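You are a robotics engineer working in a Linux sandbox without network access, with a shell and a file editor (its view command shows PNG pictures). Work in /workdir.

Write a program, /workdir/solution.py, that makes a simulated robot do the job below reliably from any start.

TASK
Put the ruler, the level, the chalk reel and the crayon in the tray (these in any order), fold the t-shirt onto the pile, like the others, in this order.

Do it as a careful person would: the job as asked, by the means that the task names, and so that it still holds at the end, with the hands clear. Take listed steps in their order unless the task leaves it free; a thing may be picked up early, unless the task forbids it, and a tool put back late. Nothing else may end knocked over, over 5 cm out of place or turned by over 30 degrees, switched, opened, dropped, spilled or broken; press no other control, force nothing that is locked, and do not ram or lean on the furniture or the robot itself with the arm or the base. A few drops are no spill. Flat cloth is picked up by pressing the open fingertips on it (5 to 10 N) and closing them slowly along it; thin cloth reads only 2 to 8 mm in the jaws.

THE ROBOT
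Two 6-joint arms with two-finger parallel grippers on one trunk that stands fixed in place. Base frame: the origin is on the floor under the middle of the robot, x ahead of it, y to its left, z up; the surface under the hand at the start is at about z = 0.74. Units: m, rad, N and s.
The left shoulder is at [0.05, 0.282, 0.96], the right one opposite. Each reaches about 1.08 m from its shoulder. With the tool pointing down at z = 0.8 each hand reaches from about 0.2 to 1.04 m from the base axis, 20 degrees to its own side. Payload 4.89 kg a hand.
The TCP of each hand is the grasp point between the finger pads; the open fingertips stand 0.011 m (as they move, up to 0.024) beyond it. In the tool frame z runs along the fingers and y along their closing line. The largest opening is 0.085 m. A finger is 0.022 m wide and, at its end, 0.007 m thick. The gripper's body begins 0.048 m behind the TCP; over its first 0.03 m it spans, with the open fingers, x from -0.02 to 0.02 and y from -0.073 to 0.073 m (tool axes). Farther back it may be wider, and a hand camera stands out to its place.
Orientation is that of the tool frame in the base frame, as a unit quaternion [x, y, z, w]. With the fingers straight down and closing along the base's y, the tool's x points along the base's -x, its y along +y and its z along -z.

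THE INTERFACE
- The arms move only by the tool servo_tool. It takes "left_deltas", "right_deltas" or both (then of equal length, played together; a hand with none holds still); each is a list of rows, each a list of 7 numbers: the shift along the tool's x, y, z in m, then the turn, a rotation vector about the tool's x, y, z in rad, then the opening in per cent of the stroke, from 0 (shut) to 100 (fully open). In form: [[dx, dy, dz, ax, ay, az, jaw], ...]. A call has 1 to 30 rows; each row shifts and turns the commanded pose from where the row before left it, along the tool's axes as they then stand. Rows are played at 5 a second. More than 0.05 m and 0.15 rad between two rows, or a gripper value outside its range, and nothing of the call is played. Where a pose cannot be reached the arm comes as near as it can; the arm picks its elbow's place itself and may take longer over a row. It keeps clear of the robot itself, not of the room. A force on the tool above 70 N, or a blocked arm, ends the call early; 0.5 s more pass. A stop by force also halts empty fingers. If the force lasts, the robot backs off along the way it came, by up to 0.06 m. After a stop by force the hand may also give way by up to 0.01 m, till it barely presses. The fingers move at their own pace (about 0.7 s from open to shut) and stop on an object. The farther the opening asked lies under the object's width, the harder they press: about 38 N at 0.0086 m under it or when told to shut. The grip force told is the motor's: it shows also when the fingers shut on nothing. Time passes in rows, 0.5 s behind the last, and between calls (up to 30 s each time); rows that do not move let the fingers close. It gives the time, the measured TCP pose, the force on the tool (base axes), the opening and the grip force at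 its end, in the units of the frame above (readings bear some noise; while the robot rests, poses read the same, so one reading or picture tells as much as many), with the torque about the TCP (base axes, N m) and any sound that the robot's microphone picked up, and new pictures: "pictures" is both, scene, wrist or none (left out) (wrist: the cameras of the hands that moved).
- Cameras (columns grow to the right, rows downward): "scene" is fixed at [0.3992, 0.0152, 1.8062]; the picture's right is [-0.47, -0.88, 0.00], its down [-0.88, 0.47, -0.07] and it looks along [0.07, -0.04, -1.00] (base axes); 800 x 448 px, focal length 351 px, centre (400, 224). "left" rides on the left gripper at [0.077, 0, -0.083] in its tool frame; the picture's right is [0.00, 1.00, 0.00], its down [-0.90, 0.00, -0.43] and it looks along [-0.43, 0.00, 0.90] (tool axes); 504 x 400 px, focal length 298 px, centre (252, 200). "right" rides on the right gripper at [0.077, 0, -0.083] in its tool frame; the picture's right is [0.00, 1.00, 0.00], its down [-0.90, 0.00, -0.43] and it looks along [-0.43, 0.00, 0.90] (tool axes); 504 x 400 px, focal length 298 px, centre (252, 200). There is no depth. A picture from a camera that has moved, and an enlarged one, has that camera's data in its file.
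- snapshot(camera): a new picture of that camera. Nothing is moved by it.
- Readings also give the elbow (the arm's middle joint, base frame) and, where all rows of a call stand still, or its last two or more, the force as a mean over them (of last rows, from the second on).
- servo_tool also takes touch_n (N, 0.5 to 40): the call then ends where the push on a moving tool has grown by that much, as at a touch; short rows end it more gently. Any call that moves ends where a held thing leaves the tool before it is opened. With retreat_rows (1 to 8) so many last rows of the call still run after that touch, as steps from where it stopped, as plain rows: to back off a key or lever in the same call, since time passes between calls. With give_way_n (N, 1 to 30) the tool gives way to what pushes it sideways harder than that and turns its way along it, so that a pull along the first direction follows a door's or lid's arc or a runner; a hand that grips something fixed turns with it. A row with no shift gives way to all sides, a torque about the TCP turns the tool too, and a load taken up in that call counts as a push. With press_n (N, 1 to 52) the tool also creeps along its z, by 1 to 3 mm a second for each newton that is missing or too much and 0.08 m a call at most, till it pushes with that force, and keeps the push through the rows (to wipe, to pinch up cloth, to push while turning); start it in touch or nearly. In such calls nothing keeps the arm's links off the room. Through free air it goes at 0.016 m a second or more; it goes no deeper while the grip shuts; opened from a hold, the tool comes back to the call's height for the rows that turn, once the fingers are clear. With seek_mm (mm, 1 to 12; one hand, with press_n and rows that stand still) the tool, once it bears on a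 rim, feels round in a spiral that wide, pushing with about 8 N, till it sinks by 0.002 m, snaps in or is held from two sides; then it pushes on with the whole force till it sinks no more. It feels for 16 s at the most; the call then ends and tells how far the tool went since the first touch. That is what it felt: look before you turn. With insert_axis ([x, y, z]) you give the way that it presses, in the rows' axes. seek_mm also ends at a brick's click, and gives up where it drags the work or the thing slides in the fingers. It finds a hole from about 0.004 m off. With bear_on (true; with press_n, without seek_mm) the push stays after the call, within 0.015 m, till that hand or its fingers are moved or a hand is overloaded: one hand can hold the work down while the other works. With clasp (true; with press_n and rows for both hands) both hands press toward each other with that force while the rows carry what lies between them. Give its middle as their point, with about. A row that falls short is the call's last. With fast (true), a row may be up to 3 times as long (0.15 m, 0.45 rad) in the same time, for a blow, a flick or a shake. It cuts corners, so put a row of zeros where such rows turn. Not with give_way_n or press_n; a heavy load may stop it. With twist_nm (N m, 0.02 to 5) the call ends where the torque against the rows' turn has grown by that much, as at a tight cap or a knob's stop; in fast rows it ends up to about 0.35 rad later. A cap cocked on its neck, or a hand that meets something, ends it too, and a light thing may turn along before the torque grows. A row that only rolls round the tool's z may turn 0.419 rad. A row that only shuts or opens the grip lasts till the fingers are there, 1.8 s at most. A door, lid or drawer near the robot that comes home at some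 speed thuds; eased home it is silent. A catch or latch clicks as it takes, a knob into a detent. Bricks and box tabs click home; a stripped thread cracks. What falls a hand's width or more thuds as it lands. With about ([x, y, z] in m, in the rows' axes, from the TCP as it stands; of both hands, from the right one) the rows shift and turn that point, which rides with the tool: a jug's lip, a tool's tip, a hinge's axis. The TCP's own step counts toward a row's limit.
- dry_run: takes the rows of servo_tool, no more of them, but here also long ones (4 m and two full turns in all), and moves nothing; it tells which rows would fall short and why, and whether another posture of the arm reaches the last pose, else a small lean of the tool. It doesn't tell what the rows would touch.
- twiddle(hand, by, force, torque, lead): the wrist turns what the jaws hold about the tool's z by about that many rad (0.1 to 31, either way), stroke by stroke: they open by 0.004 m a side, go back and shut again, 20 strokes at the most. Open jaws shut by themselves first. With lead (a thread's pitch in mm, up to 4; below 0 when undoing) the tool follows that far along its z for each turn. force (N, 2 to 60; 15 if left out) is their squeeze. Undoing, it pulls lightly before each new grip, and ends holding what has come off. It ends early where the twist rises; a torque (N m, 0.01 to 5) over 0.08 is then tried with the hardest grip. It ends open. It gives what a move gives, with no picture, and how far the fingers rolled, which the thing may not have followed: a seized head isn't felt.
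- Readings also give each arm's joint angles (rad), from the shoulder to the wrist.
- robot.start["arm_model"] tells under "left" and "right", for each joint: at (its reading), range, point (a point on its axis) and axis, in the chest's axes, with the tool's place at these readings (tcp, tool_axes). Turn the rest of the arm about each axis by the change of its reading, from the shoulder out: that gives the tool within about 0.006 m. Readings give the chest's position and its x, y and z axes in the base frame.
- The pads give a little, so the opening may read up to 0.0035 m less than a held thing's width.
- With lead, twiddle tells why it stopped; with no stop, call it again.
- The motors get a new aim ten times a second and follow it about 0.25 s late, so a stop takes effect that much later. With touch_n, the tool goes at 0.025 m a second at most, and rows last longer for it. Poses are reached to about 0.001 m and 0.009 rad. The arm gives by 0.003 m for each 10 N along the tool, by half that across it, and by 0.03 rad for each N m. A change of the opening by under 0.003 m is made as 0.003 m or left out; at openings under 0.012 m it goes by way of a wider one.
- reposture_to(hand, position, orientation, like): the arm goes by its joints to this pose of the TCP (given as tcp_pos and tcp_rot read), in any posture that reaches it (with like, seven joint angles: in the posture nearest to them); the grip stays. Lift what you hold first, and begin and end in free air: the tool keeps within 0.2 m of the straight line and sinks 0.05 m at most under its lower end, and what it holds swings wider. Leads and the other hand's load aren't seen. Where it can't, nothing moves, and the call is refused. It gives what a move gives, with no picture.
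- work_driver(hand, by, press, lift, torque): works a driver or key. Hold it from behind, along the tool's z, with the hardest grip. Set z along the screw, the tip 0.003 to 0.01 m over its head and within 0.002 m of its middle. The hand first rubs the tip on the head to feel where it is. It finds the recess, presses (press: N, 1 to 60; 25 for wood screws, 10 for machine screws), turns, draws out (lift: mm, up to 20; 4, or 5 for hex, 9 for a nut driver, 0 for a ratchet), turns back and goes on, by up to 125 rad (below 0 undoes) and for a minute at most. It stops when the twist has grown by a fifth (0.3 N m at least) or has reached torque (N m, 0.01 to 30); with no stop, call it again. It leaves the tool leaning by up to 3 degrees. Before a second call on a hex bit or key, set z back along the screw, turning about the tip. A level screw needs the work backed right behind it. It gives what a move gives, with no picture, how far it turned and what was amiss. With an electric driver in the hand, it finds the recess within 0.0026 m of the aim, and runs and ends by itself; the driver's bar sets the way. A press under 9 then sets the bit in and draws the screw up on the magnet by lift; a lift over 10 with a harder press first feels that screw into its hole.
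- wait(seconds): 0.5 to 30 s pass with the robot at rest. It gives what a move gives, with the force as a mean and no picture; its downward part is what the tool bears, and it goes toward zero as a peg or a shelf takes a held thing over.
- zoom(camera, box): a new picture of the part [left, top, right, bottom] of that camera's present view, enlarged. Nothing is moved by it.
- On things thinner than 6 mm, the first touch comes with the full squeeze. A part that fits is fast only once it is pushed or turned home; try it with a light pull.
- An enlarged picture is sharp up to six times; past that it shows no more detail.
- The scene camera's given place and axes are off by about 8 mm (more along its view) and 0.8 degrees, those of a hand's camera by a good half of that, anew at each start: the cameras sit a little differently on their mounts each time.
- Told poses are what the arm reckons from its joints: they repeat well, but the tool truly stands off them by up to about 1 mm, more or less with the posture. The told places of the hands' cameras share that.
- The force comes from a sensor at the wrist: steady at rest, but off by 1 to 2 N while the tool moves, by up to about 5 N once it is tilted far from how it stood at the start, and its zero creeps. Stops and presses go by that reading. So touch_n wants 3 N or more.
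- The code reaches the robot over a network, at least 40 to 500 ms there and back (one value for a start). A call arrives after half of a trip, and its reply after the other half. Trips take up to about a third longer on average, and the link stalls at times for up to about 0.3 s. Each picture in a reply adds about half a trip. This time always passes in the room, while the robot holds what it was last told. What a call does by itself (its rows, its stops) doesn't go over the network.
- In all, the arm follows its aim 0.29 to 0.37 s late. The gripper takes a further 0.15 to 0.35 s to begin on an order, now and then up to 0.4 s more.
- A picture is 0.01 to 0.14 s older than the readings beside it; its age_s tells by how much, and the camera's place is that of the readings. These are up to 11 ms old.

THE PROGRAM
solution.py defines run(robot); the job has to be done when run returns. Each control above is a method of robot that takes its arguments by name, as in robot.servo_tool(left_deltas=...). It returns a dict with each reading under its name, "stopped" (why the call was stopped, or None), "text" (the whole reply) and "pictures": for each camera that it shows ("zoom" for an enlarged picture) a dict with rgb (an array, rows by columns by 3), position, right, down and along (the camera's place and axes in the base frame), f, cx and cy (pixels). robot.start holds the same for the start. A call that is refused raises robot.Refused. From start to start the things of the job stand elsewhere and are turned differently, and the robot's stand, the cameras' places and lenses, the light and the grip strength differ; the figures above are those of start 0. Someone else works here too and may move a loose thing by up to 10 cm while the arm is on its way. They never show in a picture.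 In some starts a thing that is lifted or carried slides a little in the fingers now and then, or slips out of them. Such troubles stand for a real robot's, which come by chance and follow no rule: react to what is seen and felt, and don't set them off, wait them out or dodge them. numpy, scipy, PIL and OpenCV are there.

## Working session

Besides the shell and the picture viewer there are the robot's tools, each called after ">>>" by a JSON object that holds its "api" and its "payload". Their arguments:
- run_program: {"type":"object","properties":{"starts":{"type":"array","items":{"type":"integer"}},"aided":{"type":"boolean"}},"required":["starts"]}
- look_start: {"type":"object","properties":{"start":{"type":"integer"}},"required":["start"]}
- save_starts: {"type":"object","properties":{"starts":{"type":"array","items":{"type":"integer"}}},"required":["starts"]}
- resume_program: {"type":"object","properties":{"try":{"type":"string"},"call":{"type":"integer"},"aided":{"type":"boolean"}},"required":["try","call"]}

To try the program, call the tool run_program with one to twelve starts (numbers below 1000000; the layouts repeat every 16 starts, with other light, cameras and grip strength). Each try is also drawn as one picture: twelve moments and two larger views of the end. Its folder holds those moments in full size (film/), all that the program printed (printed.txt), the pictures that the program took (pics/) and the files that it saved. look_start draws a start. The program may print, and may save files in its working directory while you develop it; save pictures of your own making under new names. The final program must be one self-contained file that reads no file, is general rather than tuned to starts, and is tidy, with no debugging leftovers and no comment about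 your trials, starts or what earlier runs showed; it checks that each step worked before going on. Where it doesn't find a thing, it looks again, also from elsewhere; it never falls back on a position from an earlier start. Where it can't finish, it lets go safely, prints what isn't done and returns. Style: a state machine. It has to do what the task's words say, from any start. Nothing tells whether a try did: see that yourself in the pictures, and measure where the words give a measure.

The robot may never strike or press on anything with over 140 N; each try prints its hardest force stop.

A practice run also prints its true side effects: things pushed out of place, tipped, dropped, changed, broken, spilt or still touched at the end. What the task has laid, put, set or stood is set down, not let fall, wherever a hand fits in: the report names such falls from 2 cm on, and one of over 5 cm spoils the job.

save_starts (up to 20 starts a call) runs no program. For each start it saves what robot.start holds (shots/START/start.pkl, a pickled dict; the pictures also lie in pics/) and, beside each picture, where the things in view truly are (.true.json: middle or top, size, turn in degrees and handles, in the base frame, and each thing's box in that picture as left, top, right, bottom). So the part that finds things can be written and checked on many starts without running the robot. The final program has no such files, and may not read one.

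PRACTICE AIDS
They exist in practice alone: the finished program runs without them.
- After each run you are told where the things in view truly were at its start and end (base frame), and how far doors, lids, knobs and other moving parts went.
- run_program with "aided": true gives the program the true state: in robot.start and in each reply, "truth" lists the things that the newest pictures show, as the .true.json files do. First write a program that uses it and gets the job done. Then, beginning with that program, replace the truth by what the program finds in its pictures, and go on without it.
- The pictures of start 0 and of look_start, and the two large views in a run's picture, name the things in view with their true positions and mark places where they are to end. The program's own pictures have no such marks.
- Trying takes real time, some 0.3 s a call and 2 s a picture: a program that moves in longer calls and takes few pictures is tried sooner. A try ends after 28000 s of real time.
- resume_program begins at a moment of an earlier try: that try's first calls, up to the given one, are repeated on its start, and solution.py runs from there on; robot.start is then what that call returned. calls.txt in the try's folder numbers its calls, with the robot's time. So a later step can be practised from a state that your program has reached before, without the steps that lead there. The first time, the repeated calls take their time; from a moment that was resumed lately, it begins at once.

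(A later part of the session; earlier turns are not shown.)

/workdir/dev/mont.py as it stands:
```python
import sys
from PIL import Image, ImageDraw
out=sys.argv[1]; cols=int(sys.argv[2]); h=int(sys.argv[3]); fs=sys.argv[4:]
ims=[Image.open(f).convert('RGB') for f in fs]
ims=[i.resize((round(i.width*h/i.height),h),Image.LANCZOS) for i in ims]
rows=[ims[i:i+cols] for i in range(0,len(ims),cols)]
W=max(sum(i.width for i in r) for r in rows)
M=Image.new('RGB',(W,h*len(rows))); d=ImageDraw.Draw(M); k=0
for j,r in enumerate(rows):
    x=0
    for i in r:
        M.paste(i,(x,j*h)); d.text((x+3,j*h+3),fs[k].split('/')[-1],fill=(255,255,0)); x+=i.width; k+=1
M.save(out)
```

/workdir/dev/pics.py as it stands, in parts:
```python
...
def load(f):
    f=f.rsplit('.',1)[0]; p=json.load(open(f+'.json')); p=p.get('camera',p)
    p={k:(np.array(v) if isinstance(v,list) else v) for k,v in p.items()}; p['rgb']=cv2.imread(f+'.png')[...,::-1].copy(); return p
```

```bash
cd /workdir; sed -n '/fold_in_half/,$p' runs/012_start0/log.txt | cut -c1-330; cat dev/last.py; cat src/b_see.py src/c_fit.py
```

```text
== fold_in_half
   [56 311s t=179.7] n=15   l:[0.68, -0.098] h=0.004 ln=[0, 0] F=[0.9, 0.0, -0.3] o=0.0336 g=0.0 r:[0.703, -0.545] h=0.005 ln=[0, 0] F=[0.7, 0.1, 0.3] o=0.0344 g=0.0
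   [57 369s t=181.8] n=5 {'press_n': 7}  l:[0.68, -0.098] h=0.002 ln=[0, 0] F=[-0.8, 1.4, 8.0] o=0.0339 g=0.4 r:[0.704, -0.545] h=0.001 ln=[0, 0] F=[0.5, 0.1, 6.6] o=0.0344 g=0.3
   [58 644s t=189.8] n=5 {'press_n': 7}  l:[0.68, -0.099] h=0.002 ln=[0, 0] F=[1.7, -0.8, 5.8] o=0.004 g=5.9 r:[0.703, -0.545] h=0.002 ln=[0, 0] F=[-0.9, 0.7, 6.7] o=0.0051 g=5.5
   [59 964s t=196.7] n=24   l:[0.773, 0.47] h=0.419 ln=[0, 1] F=[1.6, -1.2, -0.4] o=0.0019 g=37.6 r:[0.777, 0.012] h=0.417 ln=[14, 8] F=[1.3, 1.3, -1.1] o=0.0048 g=3.5
   [60 1207s t=202.2] n=22   l:[0.366, 0.463] h=0.010 ln=[0, 0] F=[2.6, -0.6, 3.7] o=0.0019 g=37.6 r:[0.369, 0.007] h=0.012 ln=[0, 0] F=[1.4, 0.7, 2.0] o=0.0032 g=37.3
   [61 1293s t=204.8] n=1   l:[0.366, 0.463] h=0.009 ln=[0, 0] F=[1.6, -0.1, 0.0] o=0.024 g=0.0 r:[0.369, 0.008] h=0.010 ln=[0, 0] F=[0.7, 0.1, -0.1] o=0.0243 g=0.0
   [62 1327s t=206.6] n=3   l:[0.365, 0.463] h=0.089 ln=[0, 0] F=[-0.1, -0.4, -1.0] o=0.024 g=0.1 r:[0.369, 0.008] h=0.090 ln=[0, 0] F=[0.3, -0.3, -0.7] o=0.0243 g=0.0
== fetch_pile
   [63 1333s t=211.4] n=14   l:[0.6, 0.2] h=0.498 ln=[-13, 0] F=[0.8, 0.4, -0.6] o=0.0851 g=0.1 r:[0.481, -0.549] h=0.341 ln=[0, 0] F=[0.5, 0.5, -0.2] o=0.0848 g=0.0
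half <0.376,0.237 0.7d> 0.99 [[-0.021, 0.285] [-0.023, 0.321] [-0.027, 0.331] [-0.021, 0.321] [-0.019, 0.289]] [[-0.026, -0.314], [0.346, 0.244]]
   [64 1341s t=216.0] n=13   l:[0.45, 0.451] h=0.301 ln=[0, 0] F=[0.5, -0.9, 0.2] o=0.0851 g=0.1 r:[0.538, -0.816] h=0.428 ln=[0, 13] F=[0.5, 0.4, -1.0] o=0.0848 g=0.1
pile now <0.540,-0.764 0.6d 0.353x0.278> <0.539,-0.764 0.7d 0.355x0.278> True
   [65 1351s t=221.2] n=12   r:[0.543, -0.917] h=-0.004 ln=[0, 18] F=[1.0, 0.1, -1.3] o=0.0848 g=0.0
   [66 1365s t=227.1] n=24   r:[0.54, -0.408] h=0.130 ln=[0, 18] F=[0.6, 0.5, -1.9] o=0.0848 g=0.1
   [67 1369s t=229.8] n=8   l:[0.45, 0.451] h=0.299 ln=[0, 0] F=[0.8, -1.1, -0.2] o=0.0851 g=0.1 r:[0.541, -0.29] h=0.428 ln=[0, 12] F=[0.6, 0.4, -1.3] o=0.0848 g=0.0
pile now <0.538,-0.295 5.7d 0.361x0.361> <0.540,-0.238 0.6d 0.355x0.278> False
== fold_sides
   [68 1386s t=234.8] n=15   l:[0.64, 0.1] h=0.007 ln=[0, 0] F=[1.4, -0.8, 0.1] o=0.0512 g=0.0 r:[0.375, 0.099] h=0.006 ln=[0, 0] F=[0.2, 0.1, -0.2] o=0.0509 g=0.0
   [69 1434s t=236.9] n=5 {'press_n': 10}  l:[0.64, 0.1] h=0.000 ln=[0, 0] F=[-1.1, 0.2, 10.9] o=0.052 g=1.5 r:[0.375, 0.099] h=0.002 ln=[0, 0] F=[0.4, 0.4, 8.3] o=0.0512 g=1.9
   [70 1711s t=245.8] n=5 {'press_n': 10}  l:[0.641, 0.1] h=0.004 ln=[0, 0] F=[0.4, -0.7, 9.8] o=0.0077 g=10.6 r:[0.376, 0.099] h=0.004 ln=[0, 0] F=[0.5, -0.2, 10.8] o=0.0056 g=25.0
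   [71 1878s t=251.6] n=23   l:[0.658, -0.36] h=0.553 ln=[22, -56] F=[-1.0, -1.9, 0.6] o=0.0072 g=9.0 r:[0.393, -0.385] h=0.557 ln=[0, 0] F=[1.6, -0.1, -1.0] o=0.0051 g=25.6
   [72 2063s t=257.9] n=26   l:[0.662, -0.397] h=0.061 ln=[10, -27] F=[-2.2, -0.1, 1.0] o=0.0067 g=8.3 r:[0.393, -0.425] h=0.061 ln=[0, 0] F=[1.9, 0.9, -0.1] o=0.0051 g=24.6
   [73 2150s t=259.6] n=1   l:[0.662, -0.397] h=0.061 ln=[10, -28] F=[-0.4, -0.2, 0.8] o=0.0237 g=0.1 r:[0.393, -0.425] h=0.060 ln=[0, 0] F=[0.3, 0.7, 0.1] o=0.0243 g=0.0
   [74 2207s t=261.3] n=3   l:[0.662, -0.398] h=0.140 ln=[11, -30] F=[-0.4, 0.2, -0.3] o=0.024 g=0.0 r:[0.394, -0.425] h=0.141 ln=[0, 0] F=[0.7, 0.2, -0.4] o=0.0243 g=0.0
== check_fold
   [75 2213s t=266.4] n=20   l:[0.452, 0.45] h=0.299 ln=[0, 0] F=[-0.1, -0.6, 0.0] o=0.0851 g=0.1 r:[0.538, -0.349] h=0.429 ln=[0, 13] F=[0.6, 0.2, -1.1] o=0.0851 g=0.1
on pile <0.542,-0.295 5.6d 0.373x0.355> [0.0045, -0.0005] chest [0.1919, 0.005] 1.5 0.99
== tidy_up
   [76 2223s t=272.0] n=13   l:[0.918, 0.188] h=0.297 ln=[16, 8] F=[0.6, -0.4, -0.5] o=0.0851 g=0.0 r:[0.48, -0.55] h=0.339 ln=[0, 0] F=[0.6, 0.3, -0.3] o=0.0851 g=0.1
tray <0.919,0.239 -0.0d 0.200x0.170>
   [77 2230s t=276.2] n=7   l:[0.823, 0.24] h=0.059 ln=[0, 0] F=[0.7, 0.0, 0.1] o=0.02 g=0.0
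   [78 2235s t=278.6] n=1 {'touch_n': 5}  l:[0.822, 0.239] h=0.027 ln=[0, 0] F=[1.4, 0.2, 0.5] o=0.02 g=0.0
   [79 2238s t=280.5] n=1   l:[0.822, 0.239] h=0.027 ln=[0, 0] F=[0.4, -0.4, -0.1] o=0.0029 g=33.0
   [80 2255s t=287.6] n=30   l:[0.713, 0.192] h=0.027 ln=[0, 0] F=[1.4, -0.2, -1.2] o=0.0029 g=33.3
   [81 2273s t=294.7] n=30   l:[0.603, 0.147] h=0.027 ln=[0, 0] F=[3.0, 1.2, 2.3] o=0.0029 g=33.6
   [82 2282s t=297.9] n=10   l:[0.566, 0.129] h=0.027 ln=[0, 0] F=[2.9, 1.0, 3.0] o=0.0029 g=33.3
   [83 2285s t=299.6] n=1   l:[0.566, 0.129] h=0.026 ln=[0, 0] F=[1.9, 0.0, 0.4] o=0.02 g=0.1
   [84 2287s t=301.3] n=3   l:[0.566, 0.129] h=0.120 ln=[0, 0] F=[0.4, -0.5, -1.0] o=0.02 g=0.1
   [85 2290s t=303.3] n=5   l:[0.665, 0.075] h=0.298 ln=[0, 12] F=[0.8, -0.4, -0.7] o=0.0848 g=0.1 r:[0.48, -0.55] h=0.340 ln=[0, 0] F=[0.5, 0.3, -0.2] o=0.0851 g=0.2
tray <0.665,0.127 -1.0d 0.200x0.170>
   [86 2296s t=307.2] n=10   l:[0.449, 0.449] h=0.300 ln=[0, 0] F=[1.1, 0.3, -0.6] o=0.0848 g=0.1 r:[0.48, -0.55] h=0.340 ln=[0, 0] F=[0.4, 0.2, 0.2] o=0.0851 g=0.1
   [87 2330s t=311.7] n=17   r:[0.54, -0.138] h=0.000 ln=[1, -18] F=[1.8, 3.3, 5.6] o=0.0872 g=3.7
   [88 2435s t=314.3] n=23  stopped in row 9 (right hand): the force on the tool passed its limit at 70 N (the readings are from after the stop); the commanded pose is now the measured one r:[0.543, -0.319] h=0.004 ln=[-2, -17] F=[1.0, -1.2, 4.8] o=0.0856 g=0.2
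import sys,glob,subprocess
# usage: last.py RUN cam from to   -> montage of pictures [from:to] of that camera for each start
run,cam,a,b=sys.argv[1:5]; a=int(a); b=int(b) or None; H=sys.argv[5] if len(sys.argv)>5 else '330'
rows=[sorted(glob.glob(d+f'/pics/*_{cam}.png'))[a:b] for d in sorted(glob.glob(f'/workdir/runs/{run}*'))]
subprocess.run(['python3','/workdir/dev/mont.py','/workdir/v/a.png',sys.argv[6] if len(sys.argv)>6 else str(len(rows[0])),H,*sum(rows,[])])
print([d.split('_')[-1] for d in sorted(glob.glob(f'/workdir/runs/{run}*'))])
# ------------------------------------------------------------------ vision

def disc(size):
    return cv2.getStructuringElement(cv2.MORPH_ELLIPSE, (int(size) | 1, int(size) | 1))


def opened(mask, size):
    return cv2.morphologyEx(mask.astype(np.uint8), cv2.MORPH_OPEN, disc(size))


def blobs(mask, most=12):
    """The largest connected parts of a mask, with their holes filled."""
    outlines, _ = cv2.findContours(mask.astype(np.uint8), cv2.RETR_EXTERNAL, cv2.CHAIN_APPROX_NONE)
    return [cv2.drawContours(np.zeros(mask.shape, np.uint8), [outline], -1, 1, -1)
            for outline in sorted(outlines, key=cv2.contourArea, reverse=True)[:most] if len(outline) > 8]


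def filled(mask):
    return sum(blobs(mask, 40), np.zeros(mask.shape, np.uint8))


class View:
    """A wrist picture, its pixels sorted by their colour relative to the table's."""

    # name: (range of the hue's angle, range of the distance from the table's colour)
    COLOURS = {
        "red": ((-24, 25), (0.36, 9)),
        "orange": ((-70, -33), (0.36, 9)),
        "yellow": ((-107, -82), (0.36, 9)),
        "green": ((168, 250), (0.36, 9)),
        "grey": ((112, 160), (0.18, 0.52)),
        "blue": ((122, 155), (0.46, 9)),
        "table": ((-180, 180), (0, 0.16)),
    }
    # Where the left one of the open fingers shows, in parts of the picture.
    FINGER = np.array([[0, 0.79], [0.13, 0.70], [0.22, 0.575], [0.34, 0.575], [0.345, 0.76],
                       [0.28, 0.94], [0.5, 0.94], [0.5, 1], [0, 1]])

    def __init__(self, picture, table_tint=(0.22, -0.22), offset=(0.0, 0.0, 0.0)):
        self.axes = np.array([picture["right"], picture["down"], picture["along"]], float)
        self.position = np.asarray(picture["position"]) + offset
        self.focal, self.centre = picture["f"], np.array([picture["cx"], picture["cy"]]) - 0.5
        rgb = cv2.GaussianBlur(picture["rgb"].astype(np.float32), (0, 0), 0.8) + 4
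        tint = np.log(rgb[..., ::2] / rgb[..., 1:2])
        brown = (abs(tint - [0.24, -0.21]) < [0.13, 0.17]).all(-1) & (rgb[..., 1] > 45)
        self.table_tint = np.median(tint[brown], 0) if brown.mean() > 0.1 else table_tint
        tint -= self.table_tint
        self.hue = np.degrees(np.arctan2(tint[..., 1], tint[..., 0]))
        self.strength = np.linalg.norm(tint, axis=-1)
        self.clear = np.zeros(brown.shape, np.uint8)
        self.clear[1:-1, 1:-1] = 1
        for side in (self.FINGER, [1, 0] + self.FINGER * [-1, 1]):
            cv2.fillPoly(self.clear, [np.int32(side * brown.shape[::-1])], 0)

    def mask(self, colour):
        (first, last), (least, most) = self.COLOURS[colour]
        return self.clear & ((self.hue - first) % 360 <= last - first) & (least <= self.strength) & (self.strength < most)

    def ground(self):
        return self.mask("table") | self.mask("red") | self.mask("blue")

    def on_plane(self, pixels, h):
        rays = np.c_[(pixels - self.centre) / self.focal, np.ones(len(pixels))] @ self.axes
        return self.position[:2] + rays[:, :2] * ((TABLE_Z + h - self.position[2]) / rays[:, 2:])

    def sample(self, mask, points, h):
        """The mask's values at a grid of points on a level plane."""
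        seen = (np.dstack([points, np.full(points.shape[:2], TABLE_Z + h)]) - self.position) @ self.axes.T
        pixels = np.float32(self.centre + self.focal * seen[..., :2] / np.maximum(seen[..., 2:], 1e-3))
        return cv2.remap(np.float32(mask), pixels[..., 0], pixels[..., 1], cv2.INTER_LINEAR)

    def table_ends(self, frame):
        """How far the table is seen to go on along a frame's u."""
        steps = np.arange(0, 0.6, 0.004)
        points = frame(steps[None, :], np.linspace(-0.06, 0.06, 9)[:, None])
        ground = cv2.morphologyEx(self.ground(), cv2.MORPH_CLOSE, disc(5))
        return steps[np.argmin(np.r_[np.median(self.sample(ground, points, 0), axis=0)[:-1] > 0.5, False])]

    def find(self, kind, whole=True):
        """The box of the thing of this kind, if the picture shows all of it (or else a good part)."""
        per_metre = self.focal / (self.position[2] - TABLE_Z)
        mask = self.mask(kind.colour)
        if kind.colour == "orange":  # where yellow meets red, it looks orange too
            mask &= ~cv2.dilate(opened(self.mask("yellow"), 3), disc(9))
        parts = blobs(opened(filled(mask), min(0.35 * kind.width, 0.018) * per_metre))
        ground = self.ground()
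        if kind.colour == "orange":  # its label may part it in two
            parts += [one | other for one, other in combinations(parts[:6], 2)]
        best, least = None, 1.0
        shortfall = (0.025, 0.012) if whole else (0.7 * kind.length, 0.7 * kind.width)
        for part in parts:
            pixels = np.argwhere(part)[:, ::-1]
            hull = cv2.fillConvexPoly(np.zeros_like(part), cv2.convexHull(np.int32(pixels)), 1)
            rim = cv2.dilate(hull, disc(5)) > 0
            around = (cv2.dilate(hull, disc(0.02 * per_metre + 7)) > 0) & ~rim
            points = self.on_plane(pixels, kind.height * (1.0 if kind is TRAY else 0.6))
            box = Box.along_spread(points) if kind.colour == "grey" else Box.around(points)
            excess = np.array([box.length - kind.length, box.width - kind.width])
            misfit = np.max(np.maximum(excess / (0.025, 0.018), -excess / shortfall))
            box.share, box.ground = mask[hull > 0].mean(), ground[around].mean()  #dev
            if misfit < least and self.clear[rim].all() == whole and ground[around].mean() > (0.35 if whole else 0.25):
                best, least = box, misfit
        return best


class Cloth:
    """A patch of blue cloth as a map over a frame, with rows along u and columns along v."""

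    CELL = 0.002

    def __init__(self, views, frame, h, reach=(0.4, 0.5), near=None):
        self.frame = frame
        self.us, self.vs = (np.arange(-half, half, self.CELL) for half in reach)
        points = frame(self.us[:, None], self.vs[None, :])
        seen = sum(view.sample(view.clear, points, h) for view in views)
        blue = sum(view.sample(view.mask("blue"), points, h) for view in views) / np.maximum(seen, 0.5)
        whole = filled(blue > 0.5)
        cores = blobs(opened(whole, 0.06 / self.CELL))
        if not cores:
            raise Trouble("no cloth is in view")
        core = cores[0] if near is None else min(
            cores, key=lambda part: np.linalg.norm(points[part > 0] - near, axis=1).mean())
        self.mask = blobs(whole & cv2.dilate(core, disc(0.05 / self.CELL)))[0] > 0
        self.points = points[self.mask]
        self.whole = bool(seen[cv2.dilate(np.uint8(self.mask), disc(3)) > 0].min() > 0.5)
        self.print = np.float32(1 - np.minimum(blue, 1)) * cv2.erode(np.uint8(self.mask), disc(7)) * (seen > 0.9)

    def across(self, u, band=0.015):
        """The right and left edge (v) at a place along u."""
        return self._edges(self.mask[abs(self.us - u) <= band], self.vs)

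    def along(self, v, band=0.015):
        """The near and far edge (u) at a place along v."""
        return self._edges(self.mask.T[abs(self.vs - v) <= band], self.us)

    def _edges(self, lines, places):
        lines = lines[lines.any(1)]
        if not len(lines):
            raise Trouble("the cloth is not where it should be")
        return np.median([places[lines.argmax(1)] - self.CELL / 2,
                          places[::-1][lines[:, ::-1].argmax(1)] + self.CELL / 2], axis=1)

    def extent(self):
        """The least and the greatest u and v."""
        local = self.frame.local(self.points)
        return np.percentile(local, 0.05, axis=0), np.percentile(local, 99.95, axis=0)


def fit_flat_shirt(views, near):
    """The flat shirt, mapped over a frame at the middle of its hem with u toward the collar."""
    shirt = Cloth(views, Frame(near, 0), 0.003, (0.6, 0.6))
    for _ in range(3):
        (hem, _), (collar, _) = shirt.extent()
        us = hem + np.linspace(0.12, 0.45, 8) * (collar - hem)
        slope, middle = np.polyfit(us, [shirt.across(u).mean() for u in us], 1)
        u = (hem + collar) / 2
        shirt = Cloth(views, shirt.frame.moved(u, middle + slope * u, heading((1, slope))), 0.003, (0.46, 0.5))
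    return shirt


def fit_folded(views, frame, h):
    """The box of a folded shirt, from its fold to its collar, square to its long sides."""
    for _ in range(3):
        cloth = Cloth(views, frame, h, (0.34, 0.34), frame.origin)
        (fold, _), (collar, _) = cloth.extent()
        us = fold + np.linspace(0.12, 0.78, 10) * (collar - fold)
        sides = np.array([cloth.across(u) for u in us])
        slope, middle = np.polyfit(us, sides.mean(1), 1)
        width = np.median(np.diff(sides))
        fold = np.median([cloth.along(middle + v * width)[0] for v in np.linspace(-0.35, 0.35, 7)])
        u = (fold + collar) / 2
        frame = frame.moved(u, middle + slope * u, heading((1, slope)))
    return Box(frame.origin, frame.yaw, collar - fold, width), cloth


class Print:
    """The print on the shirt's chest, by which the chest is found again."""

    def __init__(self, shirt):
        rows, columns = np.nonzero(opened(shirt.print > 0.5, 3))
        if len(rows) < 300:
            raise Trouble("the shirt's front is not in view")
        rows, columns = (slice(max(0, k.min() - 6), k.max() + 7) for k in (rows, columns))
        self.pattern = cv2.GaussianBlur(shirt.print, (0, 0), 1.5)[rows, columns]
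        self.pattern = self.pattern - self.pattern.mean()
        self.pattern /= (self.pattern ** 2).sum()
        self.corner = np.array([shirt.us[rows.start], shirt.vs[columns.start]])

    def locate(self, cloth, turn=24):
        """The flat shirt's frame as it has moved with the chest, and how well the print fits there."""
        picture = cv2.GaussianBlur(cloth.print, (0, 0), 1.5)
        middle = np.array([len(cloth.vs), len(cloth.us)]) / 2
        best = (-1.0, None)
        for angle in np.arange(-turn, turn + 0.1, 0.5):
            turned = cv2.warpAffine(picture, cv2.getRotationMatrix2D(tuple(middle), -angle, 1), picture.shape[::-1])
            _, score, _, (column, row) = cv2.minMaxLoc(cv2.matchTemplate(turned, self.pattern, cv2.TM_CCORR))
            if score > best[0]:
                best = score, cloth.frame.moved(0, 0, angle).moved(*([cloth.us[row], cloth.vs[column]] - self.corner))
        return best[1], best[0]
```

```bash
cd /workdir; for s in 1 0 7 4; do ls runs/012_start$s/pics/*_right.png | tail -4; done; python3 dev/mont.py v/a.png 4 400 $(for s in 1 0 7 4 2 8 11 14; do ls runs/012_start$s/pics/*_right.png | tail -1; done)
```

```text
runs/012_start1/pics/085_right.png
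runs/012_start1/pics/114_right.png
runs/012_start1/pics/119_right.png
runs/012_start1/pics/130_right.png
runs/012_start0/pics/085_right.png
runs/012_start0/pics/114_right.png
runs/012_start0/pics/119_right.png
runs/012_start0/pics/130_right.png
runs/012_start7/pics/085_right.png
runs/012_start7/pics/114_right.png
runs/012_start7/pics/119_right.png
runs/012_start7/pics/130_right.png
runs/012_start4/pics/084_right.png
runs/012_start4/pics/113_right.png
runs/012_start4/pics/118_right.png
runs/012_start4/pics/129_right.png
```

View /workdir/v/a.png

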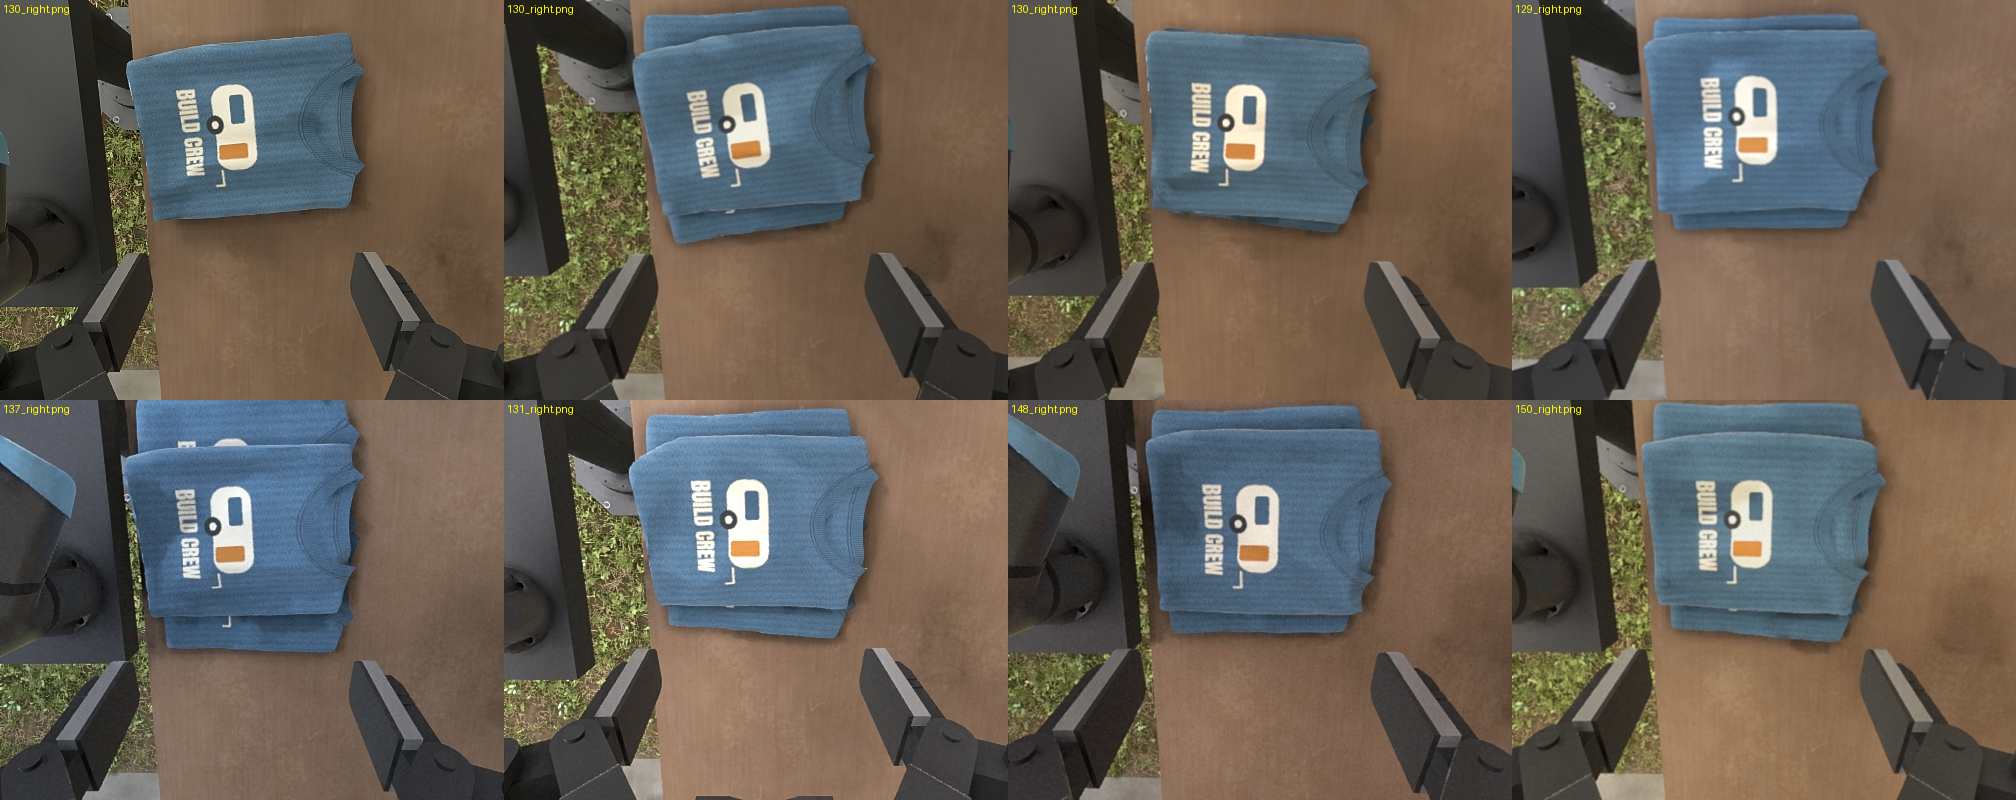

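```bash
cd /workdir; grep -n -A22 "def push_pile" old/src_drag/f_shirt.py; for s in 0 1 11 12 13 4; do echo == $s; grep -E "pile" runs/011_start$s/log.txt; done; sed -n '/fetch_pile/,/fold_sides/p' runs/011_start0/log.txt | cut -c1-250; sed -n '/fold_in_half/,$p' runs/012_start15/log.txt | cut -c1-330; cat runs/012_start15/printed.txt; tail -5 runs/012_start15/calls.txt | cut -c1-600
```

```text
142:    def push_pile(self, shift):
143-        """Slide the pile sideways with the right hand's open fingers against its edge."""
144-        pile, side = self.pile, -np.sign(shift)
145-
146-        def pose(v, h=-0.008):
147-            return Pose(pile(0, v + side * (pile.width / 2 + 0.014)), h, pile.yaw - 90, 100, free=0)
148-
149-        self.arms.move({RIGHT: [pose(side * 0.022, 0.13), pose(side * 0.022), pose(side * 0.005)]})
150-        self.arms.move({RIGHT: [pose(shift), pose(shift + side * 0.02), pose(shift + side * 0.02, 0.13)]}, 0.025)
151-        self.pile = Box(pile(0, shift), pile.yaw, pile.length, pile.width)
152-
153-    def fetch_pile(self):
154-        view = self.look(self.packet(0.03, 0))
155-        self.packet, self.cloth = fit_folded([view], self.packet, 0.018)
156-        chest, fit = self.print.locate(self.cloth)
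157-        log("packet", self.packet, chest, round(fit, 2))  #dev
158-        shift = self.pile.local(self.cloth.points)[:, 1].min() - self.GAP - self.pile.width / 2
159-        if shift > 0.015:
160-            self.push_pile(shift)
161-        return self.lift_onto_pile
162-
163-    def lift_onto_pile(self):
164-        """Draw the folded shirt up onto the pile by its right edge, as far as the left hand reaches."""
== 0
== find_pile
pile <0.540,-0.764 0.7d 0.355x0.278> [-0.0026, -0.0002]
== fetch_pile
== lift_onto_pile
pile now <0.537,-0.429 3.0d 0.347x0.274> <0.536,-0.422 0.7d 0.355x0.278>
== return_pile
== 1
== find_pile
pile <0.440,-0.665 0.6d 0.352x0.276> [0.0049, -0.0016]
== fetch_pile
== lift_onto_pile
pile now <0.435,-0.345 3.0d 0.351x0.271> <0.436,-0.339 0.6d 0.352x0.276>
== return_pile
== 11
== find_pile
pile <0.389,-0.814 0.1d 0.361x0.284> [-0.0021, 0.0028]
== fetch_pile
== lift_onto_pile
pile now <0.392,-0.478 1.5d 0.351x0.279> <0.389,-0.470 0.1d 0.361x0.284>
== return_pile
== 12
== find_pile
pile <0.390,-0.664 0.5d 0.358x0.281> [-0.0052, 0.0016]
== fetch_pile
== lift_onto_pile
pile now <0.392,-0.375 2.7d 0.343x0.276> <0.387,-0.366 0.5d 0.358x0.281>
== return_pile
== 13
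== find_pile
pile <0.488,-0.764 1.1d 0.363x0.284> [0.0029, 0.0027]
== fetch_pile
== lift_onto_pile
pile now <0.482,-0.447 3.9d 0.349x0.280> <0.482,-0.439 1.1d 0.363x0.284>
== return_pile
== 4
== find_pile
pile <0.490,-0.663 0.5d 0.357x0.280> [0.0, -0.002]
== fetch_pile
== lift_onto_pile
pile now <0.489,-0.363 2.2d 0.351x0.275> <0.487,-0.357 0.5d 0.357x0.280>
== return_pile
== fetch_pile
   [63 2062s t=217.8] n=13   r:[0.616, -0.135] h=0.437 ln=[-13, 0] F=[0.1, -0.2, -0.3] o=0.0848 g=0.1 l:[0.421, 0.42] h=0.300 ln=[0, 0] F=[0.9, -0.2, -1.2] o=0.0851 g=0.0
packet <0.541,-0.106 0.7d 0.366x0.282> <0.387,-0.108 0.7d> 0.98
   [64 2078s t=225.2] n=25   r:[0.54, -0.921] h=-0.007 ln=[0, 0] F=[0.4, -0.3, 0.0] o=0.0848 g=0.1
   [65 2094s t=230.5] n=21   r:[0.538, -0.595] h=0.130 ln=[0, 0] F=[0.8, -0.2, -0.4] o=0.0848 g=0.0
== lift_onto_pile
   [66 2101s t=234.2] n=13   r:[0.617, -0.423] h=0.440 ln=[-12, 0] F=[-0.2, 0.0, -0.7] o=0.0848 g=0.0 l:[0.42, 0.421] h=0.300 ln=[0, 0] F=[0.7, 0.2, 0.2] o=0.0851 g=0.1
pile now <0.537,-0.429 3.0d 0.347x0.274> <0.536,-0.422 0.7d 0.355x0.278>
   [67 2137s t=239.9] n=19   l:[0.649, -0.234] h=0.016 ln=[0, 0] F=[1.1, -0.5, -0.7] o=0.0424 g=0.0 r:[0.393, -0.235] h=0.015 ln=[0, 0] F=[0.1, -0.2, 1.1] o=0.0429 g=0.0
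   [68 2231s t=242.0] n=5 {'press_n': 10}  l:[0.649, -0.234] h=0.001 ln=[0, 0] F=[-1.4, 1.2, 10.0] o=0.0432 g=1.8 r:[0.394, -0.234] h=0.010 ln=[0, 0] F=[-0.4, -0.5, 4.8] o=0.0429 g=0.5
   [69 2565s t=250.2] n=5 {'press_n': 10}  l:[0.649, -0.234] h=0.004 ln=[0, 0] F=[0.9, 0.7, 10.4] o=0.0035 g=38.4 r:[0.395, -0.234] h=0.012 ln=[0, 0] F=[2.3, 0.8, 10.4] o=0.0077 g=17.6
   [70 2680s t=253.4] n=1   l:[0.649, -0.234] h=0.006 ln=[0, 0] F=[0.6, -0.6, -0.3] o=0.0237 g=0.0 r:[0.396, -0.233] h=0.014 ln=[0, 0] F=[0.7, -0.5, 1.0] o=0.024 g=0.1
   [71 2732s t=255.1] n=3   l:[0.649, -0.234] h=0.078 ln=[0, 0] F=[1.0, -0.8, -0.5] o=0.0237 g=0.0 r:[0.393, -0.234] h=0.089 ln=[0, 0] F=[0.7, 0.3, -0.1] o=0.024 g=0.1
   [72 2748s t=256.8] n=3   l:[0.65, -0.234] h=0.017 ln=[0, 0] F=[1.1, -0.7, 0.2] o=0.0429 g=0.1 r:[0.394, -0.233] h=0.017 ln=[0, 0] F=[0.5, 0.1, 0.6] o=0.0432 g=0.1
   [73 2833s t=259.6] n=5 {'press_n': 14}  l:[0.65, -0.233] h=0.001 ln=[0, 0] F=[-1.3, 2.2, 16.0] o=0.0435 g=3.4 r:[0.394, -0.231] h=0.007 ln=[0, 0] F=[-0.3, 1.8, 11.2] o=0.0435 g=2.7
   [74 3111s t=266.1] n=5 {'press_n': 14}  l:[0.651, -0.234] h=0.004 ln=[0, 0] F=[0.0, 0.2, 13.1] o=0.004 g=37.5 r:[0.395, -0.232] h=0.010 ln=[0, 0] F=[1.4, 1.0, 13.9] o=0.008 g=27.3
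rest 0.113 from 0.323
   [75 3237s t=270.3] n=8   l:[0.639, -0.349] h=0.072 ln=[9, -13] F=[0.4, 0.7, -0.3] o=0.0035 g=37.7 r:[0.384, -0.36] h=0.074 ln=[0, 0] F=[0.5, 0.5, -0.5] o=0.0072 g=24.4
   [76 3343s t=273.7] n=4   l:[0.644, -0.441] h=0.058 ln=[19, -28] F=[-0.1, 0.8, 0.4] o=0.0035 g=37.8 r:[0.389, -0.45] h=0.059 ln=[0, 0] F=[1.3, 1.2, 0.2] o=0.0072 g=24.9
   [77 3393s t=275.4] n=1   l:[0.644, -0.44] h=0.058 ln=[19, -28] F=[1.0, -0.1, 0.1] o=0.0237 g=0.0 r:[0.389, -0.45] h=0.059 ln=[0, 0] F=[0.5, 0.7, -0.4] o=0.0243 g=0.2
   [78 3449s t=277.1] n=3   l:[0.644, -0.441] h=0.138 ln=[22, -32] F=[0.2, -1.1, -0.2] o=0.0237 g=0.1 r:[0.389, -0.45] h=0.139 ln=[0, 0] F=[0.4, -0.1, -0.4] o=0.0243 g=0.1
== finish_drag
   [79 3457s t=282.2] n=20   r:[0.621, -0.426] h=0.437 ln=[-13, 0] F=[0.2, -0.2, -0.7] o=0.0848 g=0.0 l:[0.422, 0.421] h=0.297 ln=[0, 0] F=[0.8, -0.2, -0.4] o=0.0848 g=0.0
   [80 3475s t=286.0] n=10   r:[0.525, -0.44] h=0.057 ln=[0, 0] F=[0.5, 0.2, -0.2] o=0.0429 g=0.1
   [81 3538s t=288.1] n=5 {'press_n': 10}  r:[0.525, -0.439] h=0.045 ln=[0, 0] F=[-0.9, 0.5, 9.5] o=0.0432 g=1.2
   [82 3759s t=296.0] n=5 {'press_n': 10}  r:[0.525, -0.439] h=0.047 ln=[0, 0] F=[1.5, 1.5, 10.4] o=0.0064 g=7.1
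   [83 3816s t=298.5] n=7   r:[0.531, -0.557] h=0.057 ln=[0, 0] F=[0.2, 1.4, -0.2] o=0.0032 g=38.1
   [84 3844s t=300.4] n=1   r:[0.531, -0.557] h=0.057 ln=[0, 0] F=[0.4, 0.4, -0.2] o=0.0232 g=0.1
   [85 3860s t=302.1] n=3   r:[0.532, -0.557] h=0.137 ln=[0, 0] F=[0.6, 0.2, 0.0] o=0.0232 g=0.0
   [86 3865s t=304.8] n=8   r:[0.619, -0.425] h=0.438 ln=[-13, 0] F=[-0.1, -0.5, -0.6] o=0.0848 g=0.0 l:[0.421, 0.42] h=0.301 ln=[0, 0] F=[0.6, -0.3, -0.1] o=0.0848 g=0.0
== return_pile
   [87 3887s t=310.2] n=18   r:[0.527, -0.27] h=-0.008 ln=[0, 0] F=[0.7, 1.1, 0.2] o=0.0848 g=0.1
   [88 4031s t=315.5] n=21   r:[0.544, -0.59] h=0.130 ln=[0, 0] F=[0.1, -0.1, -0.4] o=0.0848 g=0.0
   [89 4038s t=319.2] n=13   r:[0.636, -0.762] h=0.439 ln=[-13, 0] F=[0.3, -0.3, -0.4] o=0.0848 g=0.1 l:[0.42, 0.42] h=0.301 ln=[0, 0] F=[0.6, 0.3, -0.3] o=0.0848 g=0.1
   [90 4046s t=323.8] n=14   r:[0.543, -0.502] h=0.101 ln=[0, -35] F=[0.3, 0.0, 2.4] o=0.0848 g=0.0
== fold_in_half
   [59 294s t=165.3] n=15   l:[0.522, -0.093] h=0.004 ln=[0, 0] F=[-0.8, -0.1, 0.2] o=0.0343 g=0.1 r:[0.546, -0.544] h=0.004 ln=[0, 0] F=[0.5, 0.1, -0.7] o=0.0341 g=0.0
   [60 360s t=167.1] n=5 {'press_n': 7}  l:[0.522, -0.093] h=0.002 ln=[0, 0] F=[-2.0, 1.9, 7.1] o=0.0348 g=0.7 r:[0.545, -0.544] h=0.001 ln=[0, 0] F=[-0.8, 0.3, 8.1] o=0.0341 g=0.6
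   [61 496s t=170.7] n=5 {'press_n': 7}  l:[0.522, -0.094] h=0.003 ln=[0, 0] F=[-1.5, 1.1, 8.8] o=0.0044 g=29.5 r:[0.546, -0.544] h=0.003 ln=[0, 0] F=[1.6, -0.5, 6.6] o=0.004 g=29.2
Not done: the controller broke the call off; the robot may have moved
81 161.0 s servo_tool
82 161.2 s snapshot
83 165.3 s servo_tool
84 167.1 s servo_tool
85 170.7 s servo_tool
```

```bash
cd /workdir; python3 dev/mont.py v/a.png 4 400 $(for s in 0 14 11 2 7 8 1 4 13 12 9; do python3 - <<EOF
import glob,re
d='runs/012_start$s'
r=sorted(glob.glob(d+'/pics/*.png'))
r=[x for x in r if 'scene' not in x]
# the left picture that precedes the pile look
import json
out=[x for x in r if x.endswith('left.png') and abs(json.load(open(x[:-3]+'json')).get('position',[0,0,0])[2]-1.36)<0.01]
print(out[0] if out else '')
EOF
done)
```

```text
(no output)
```

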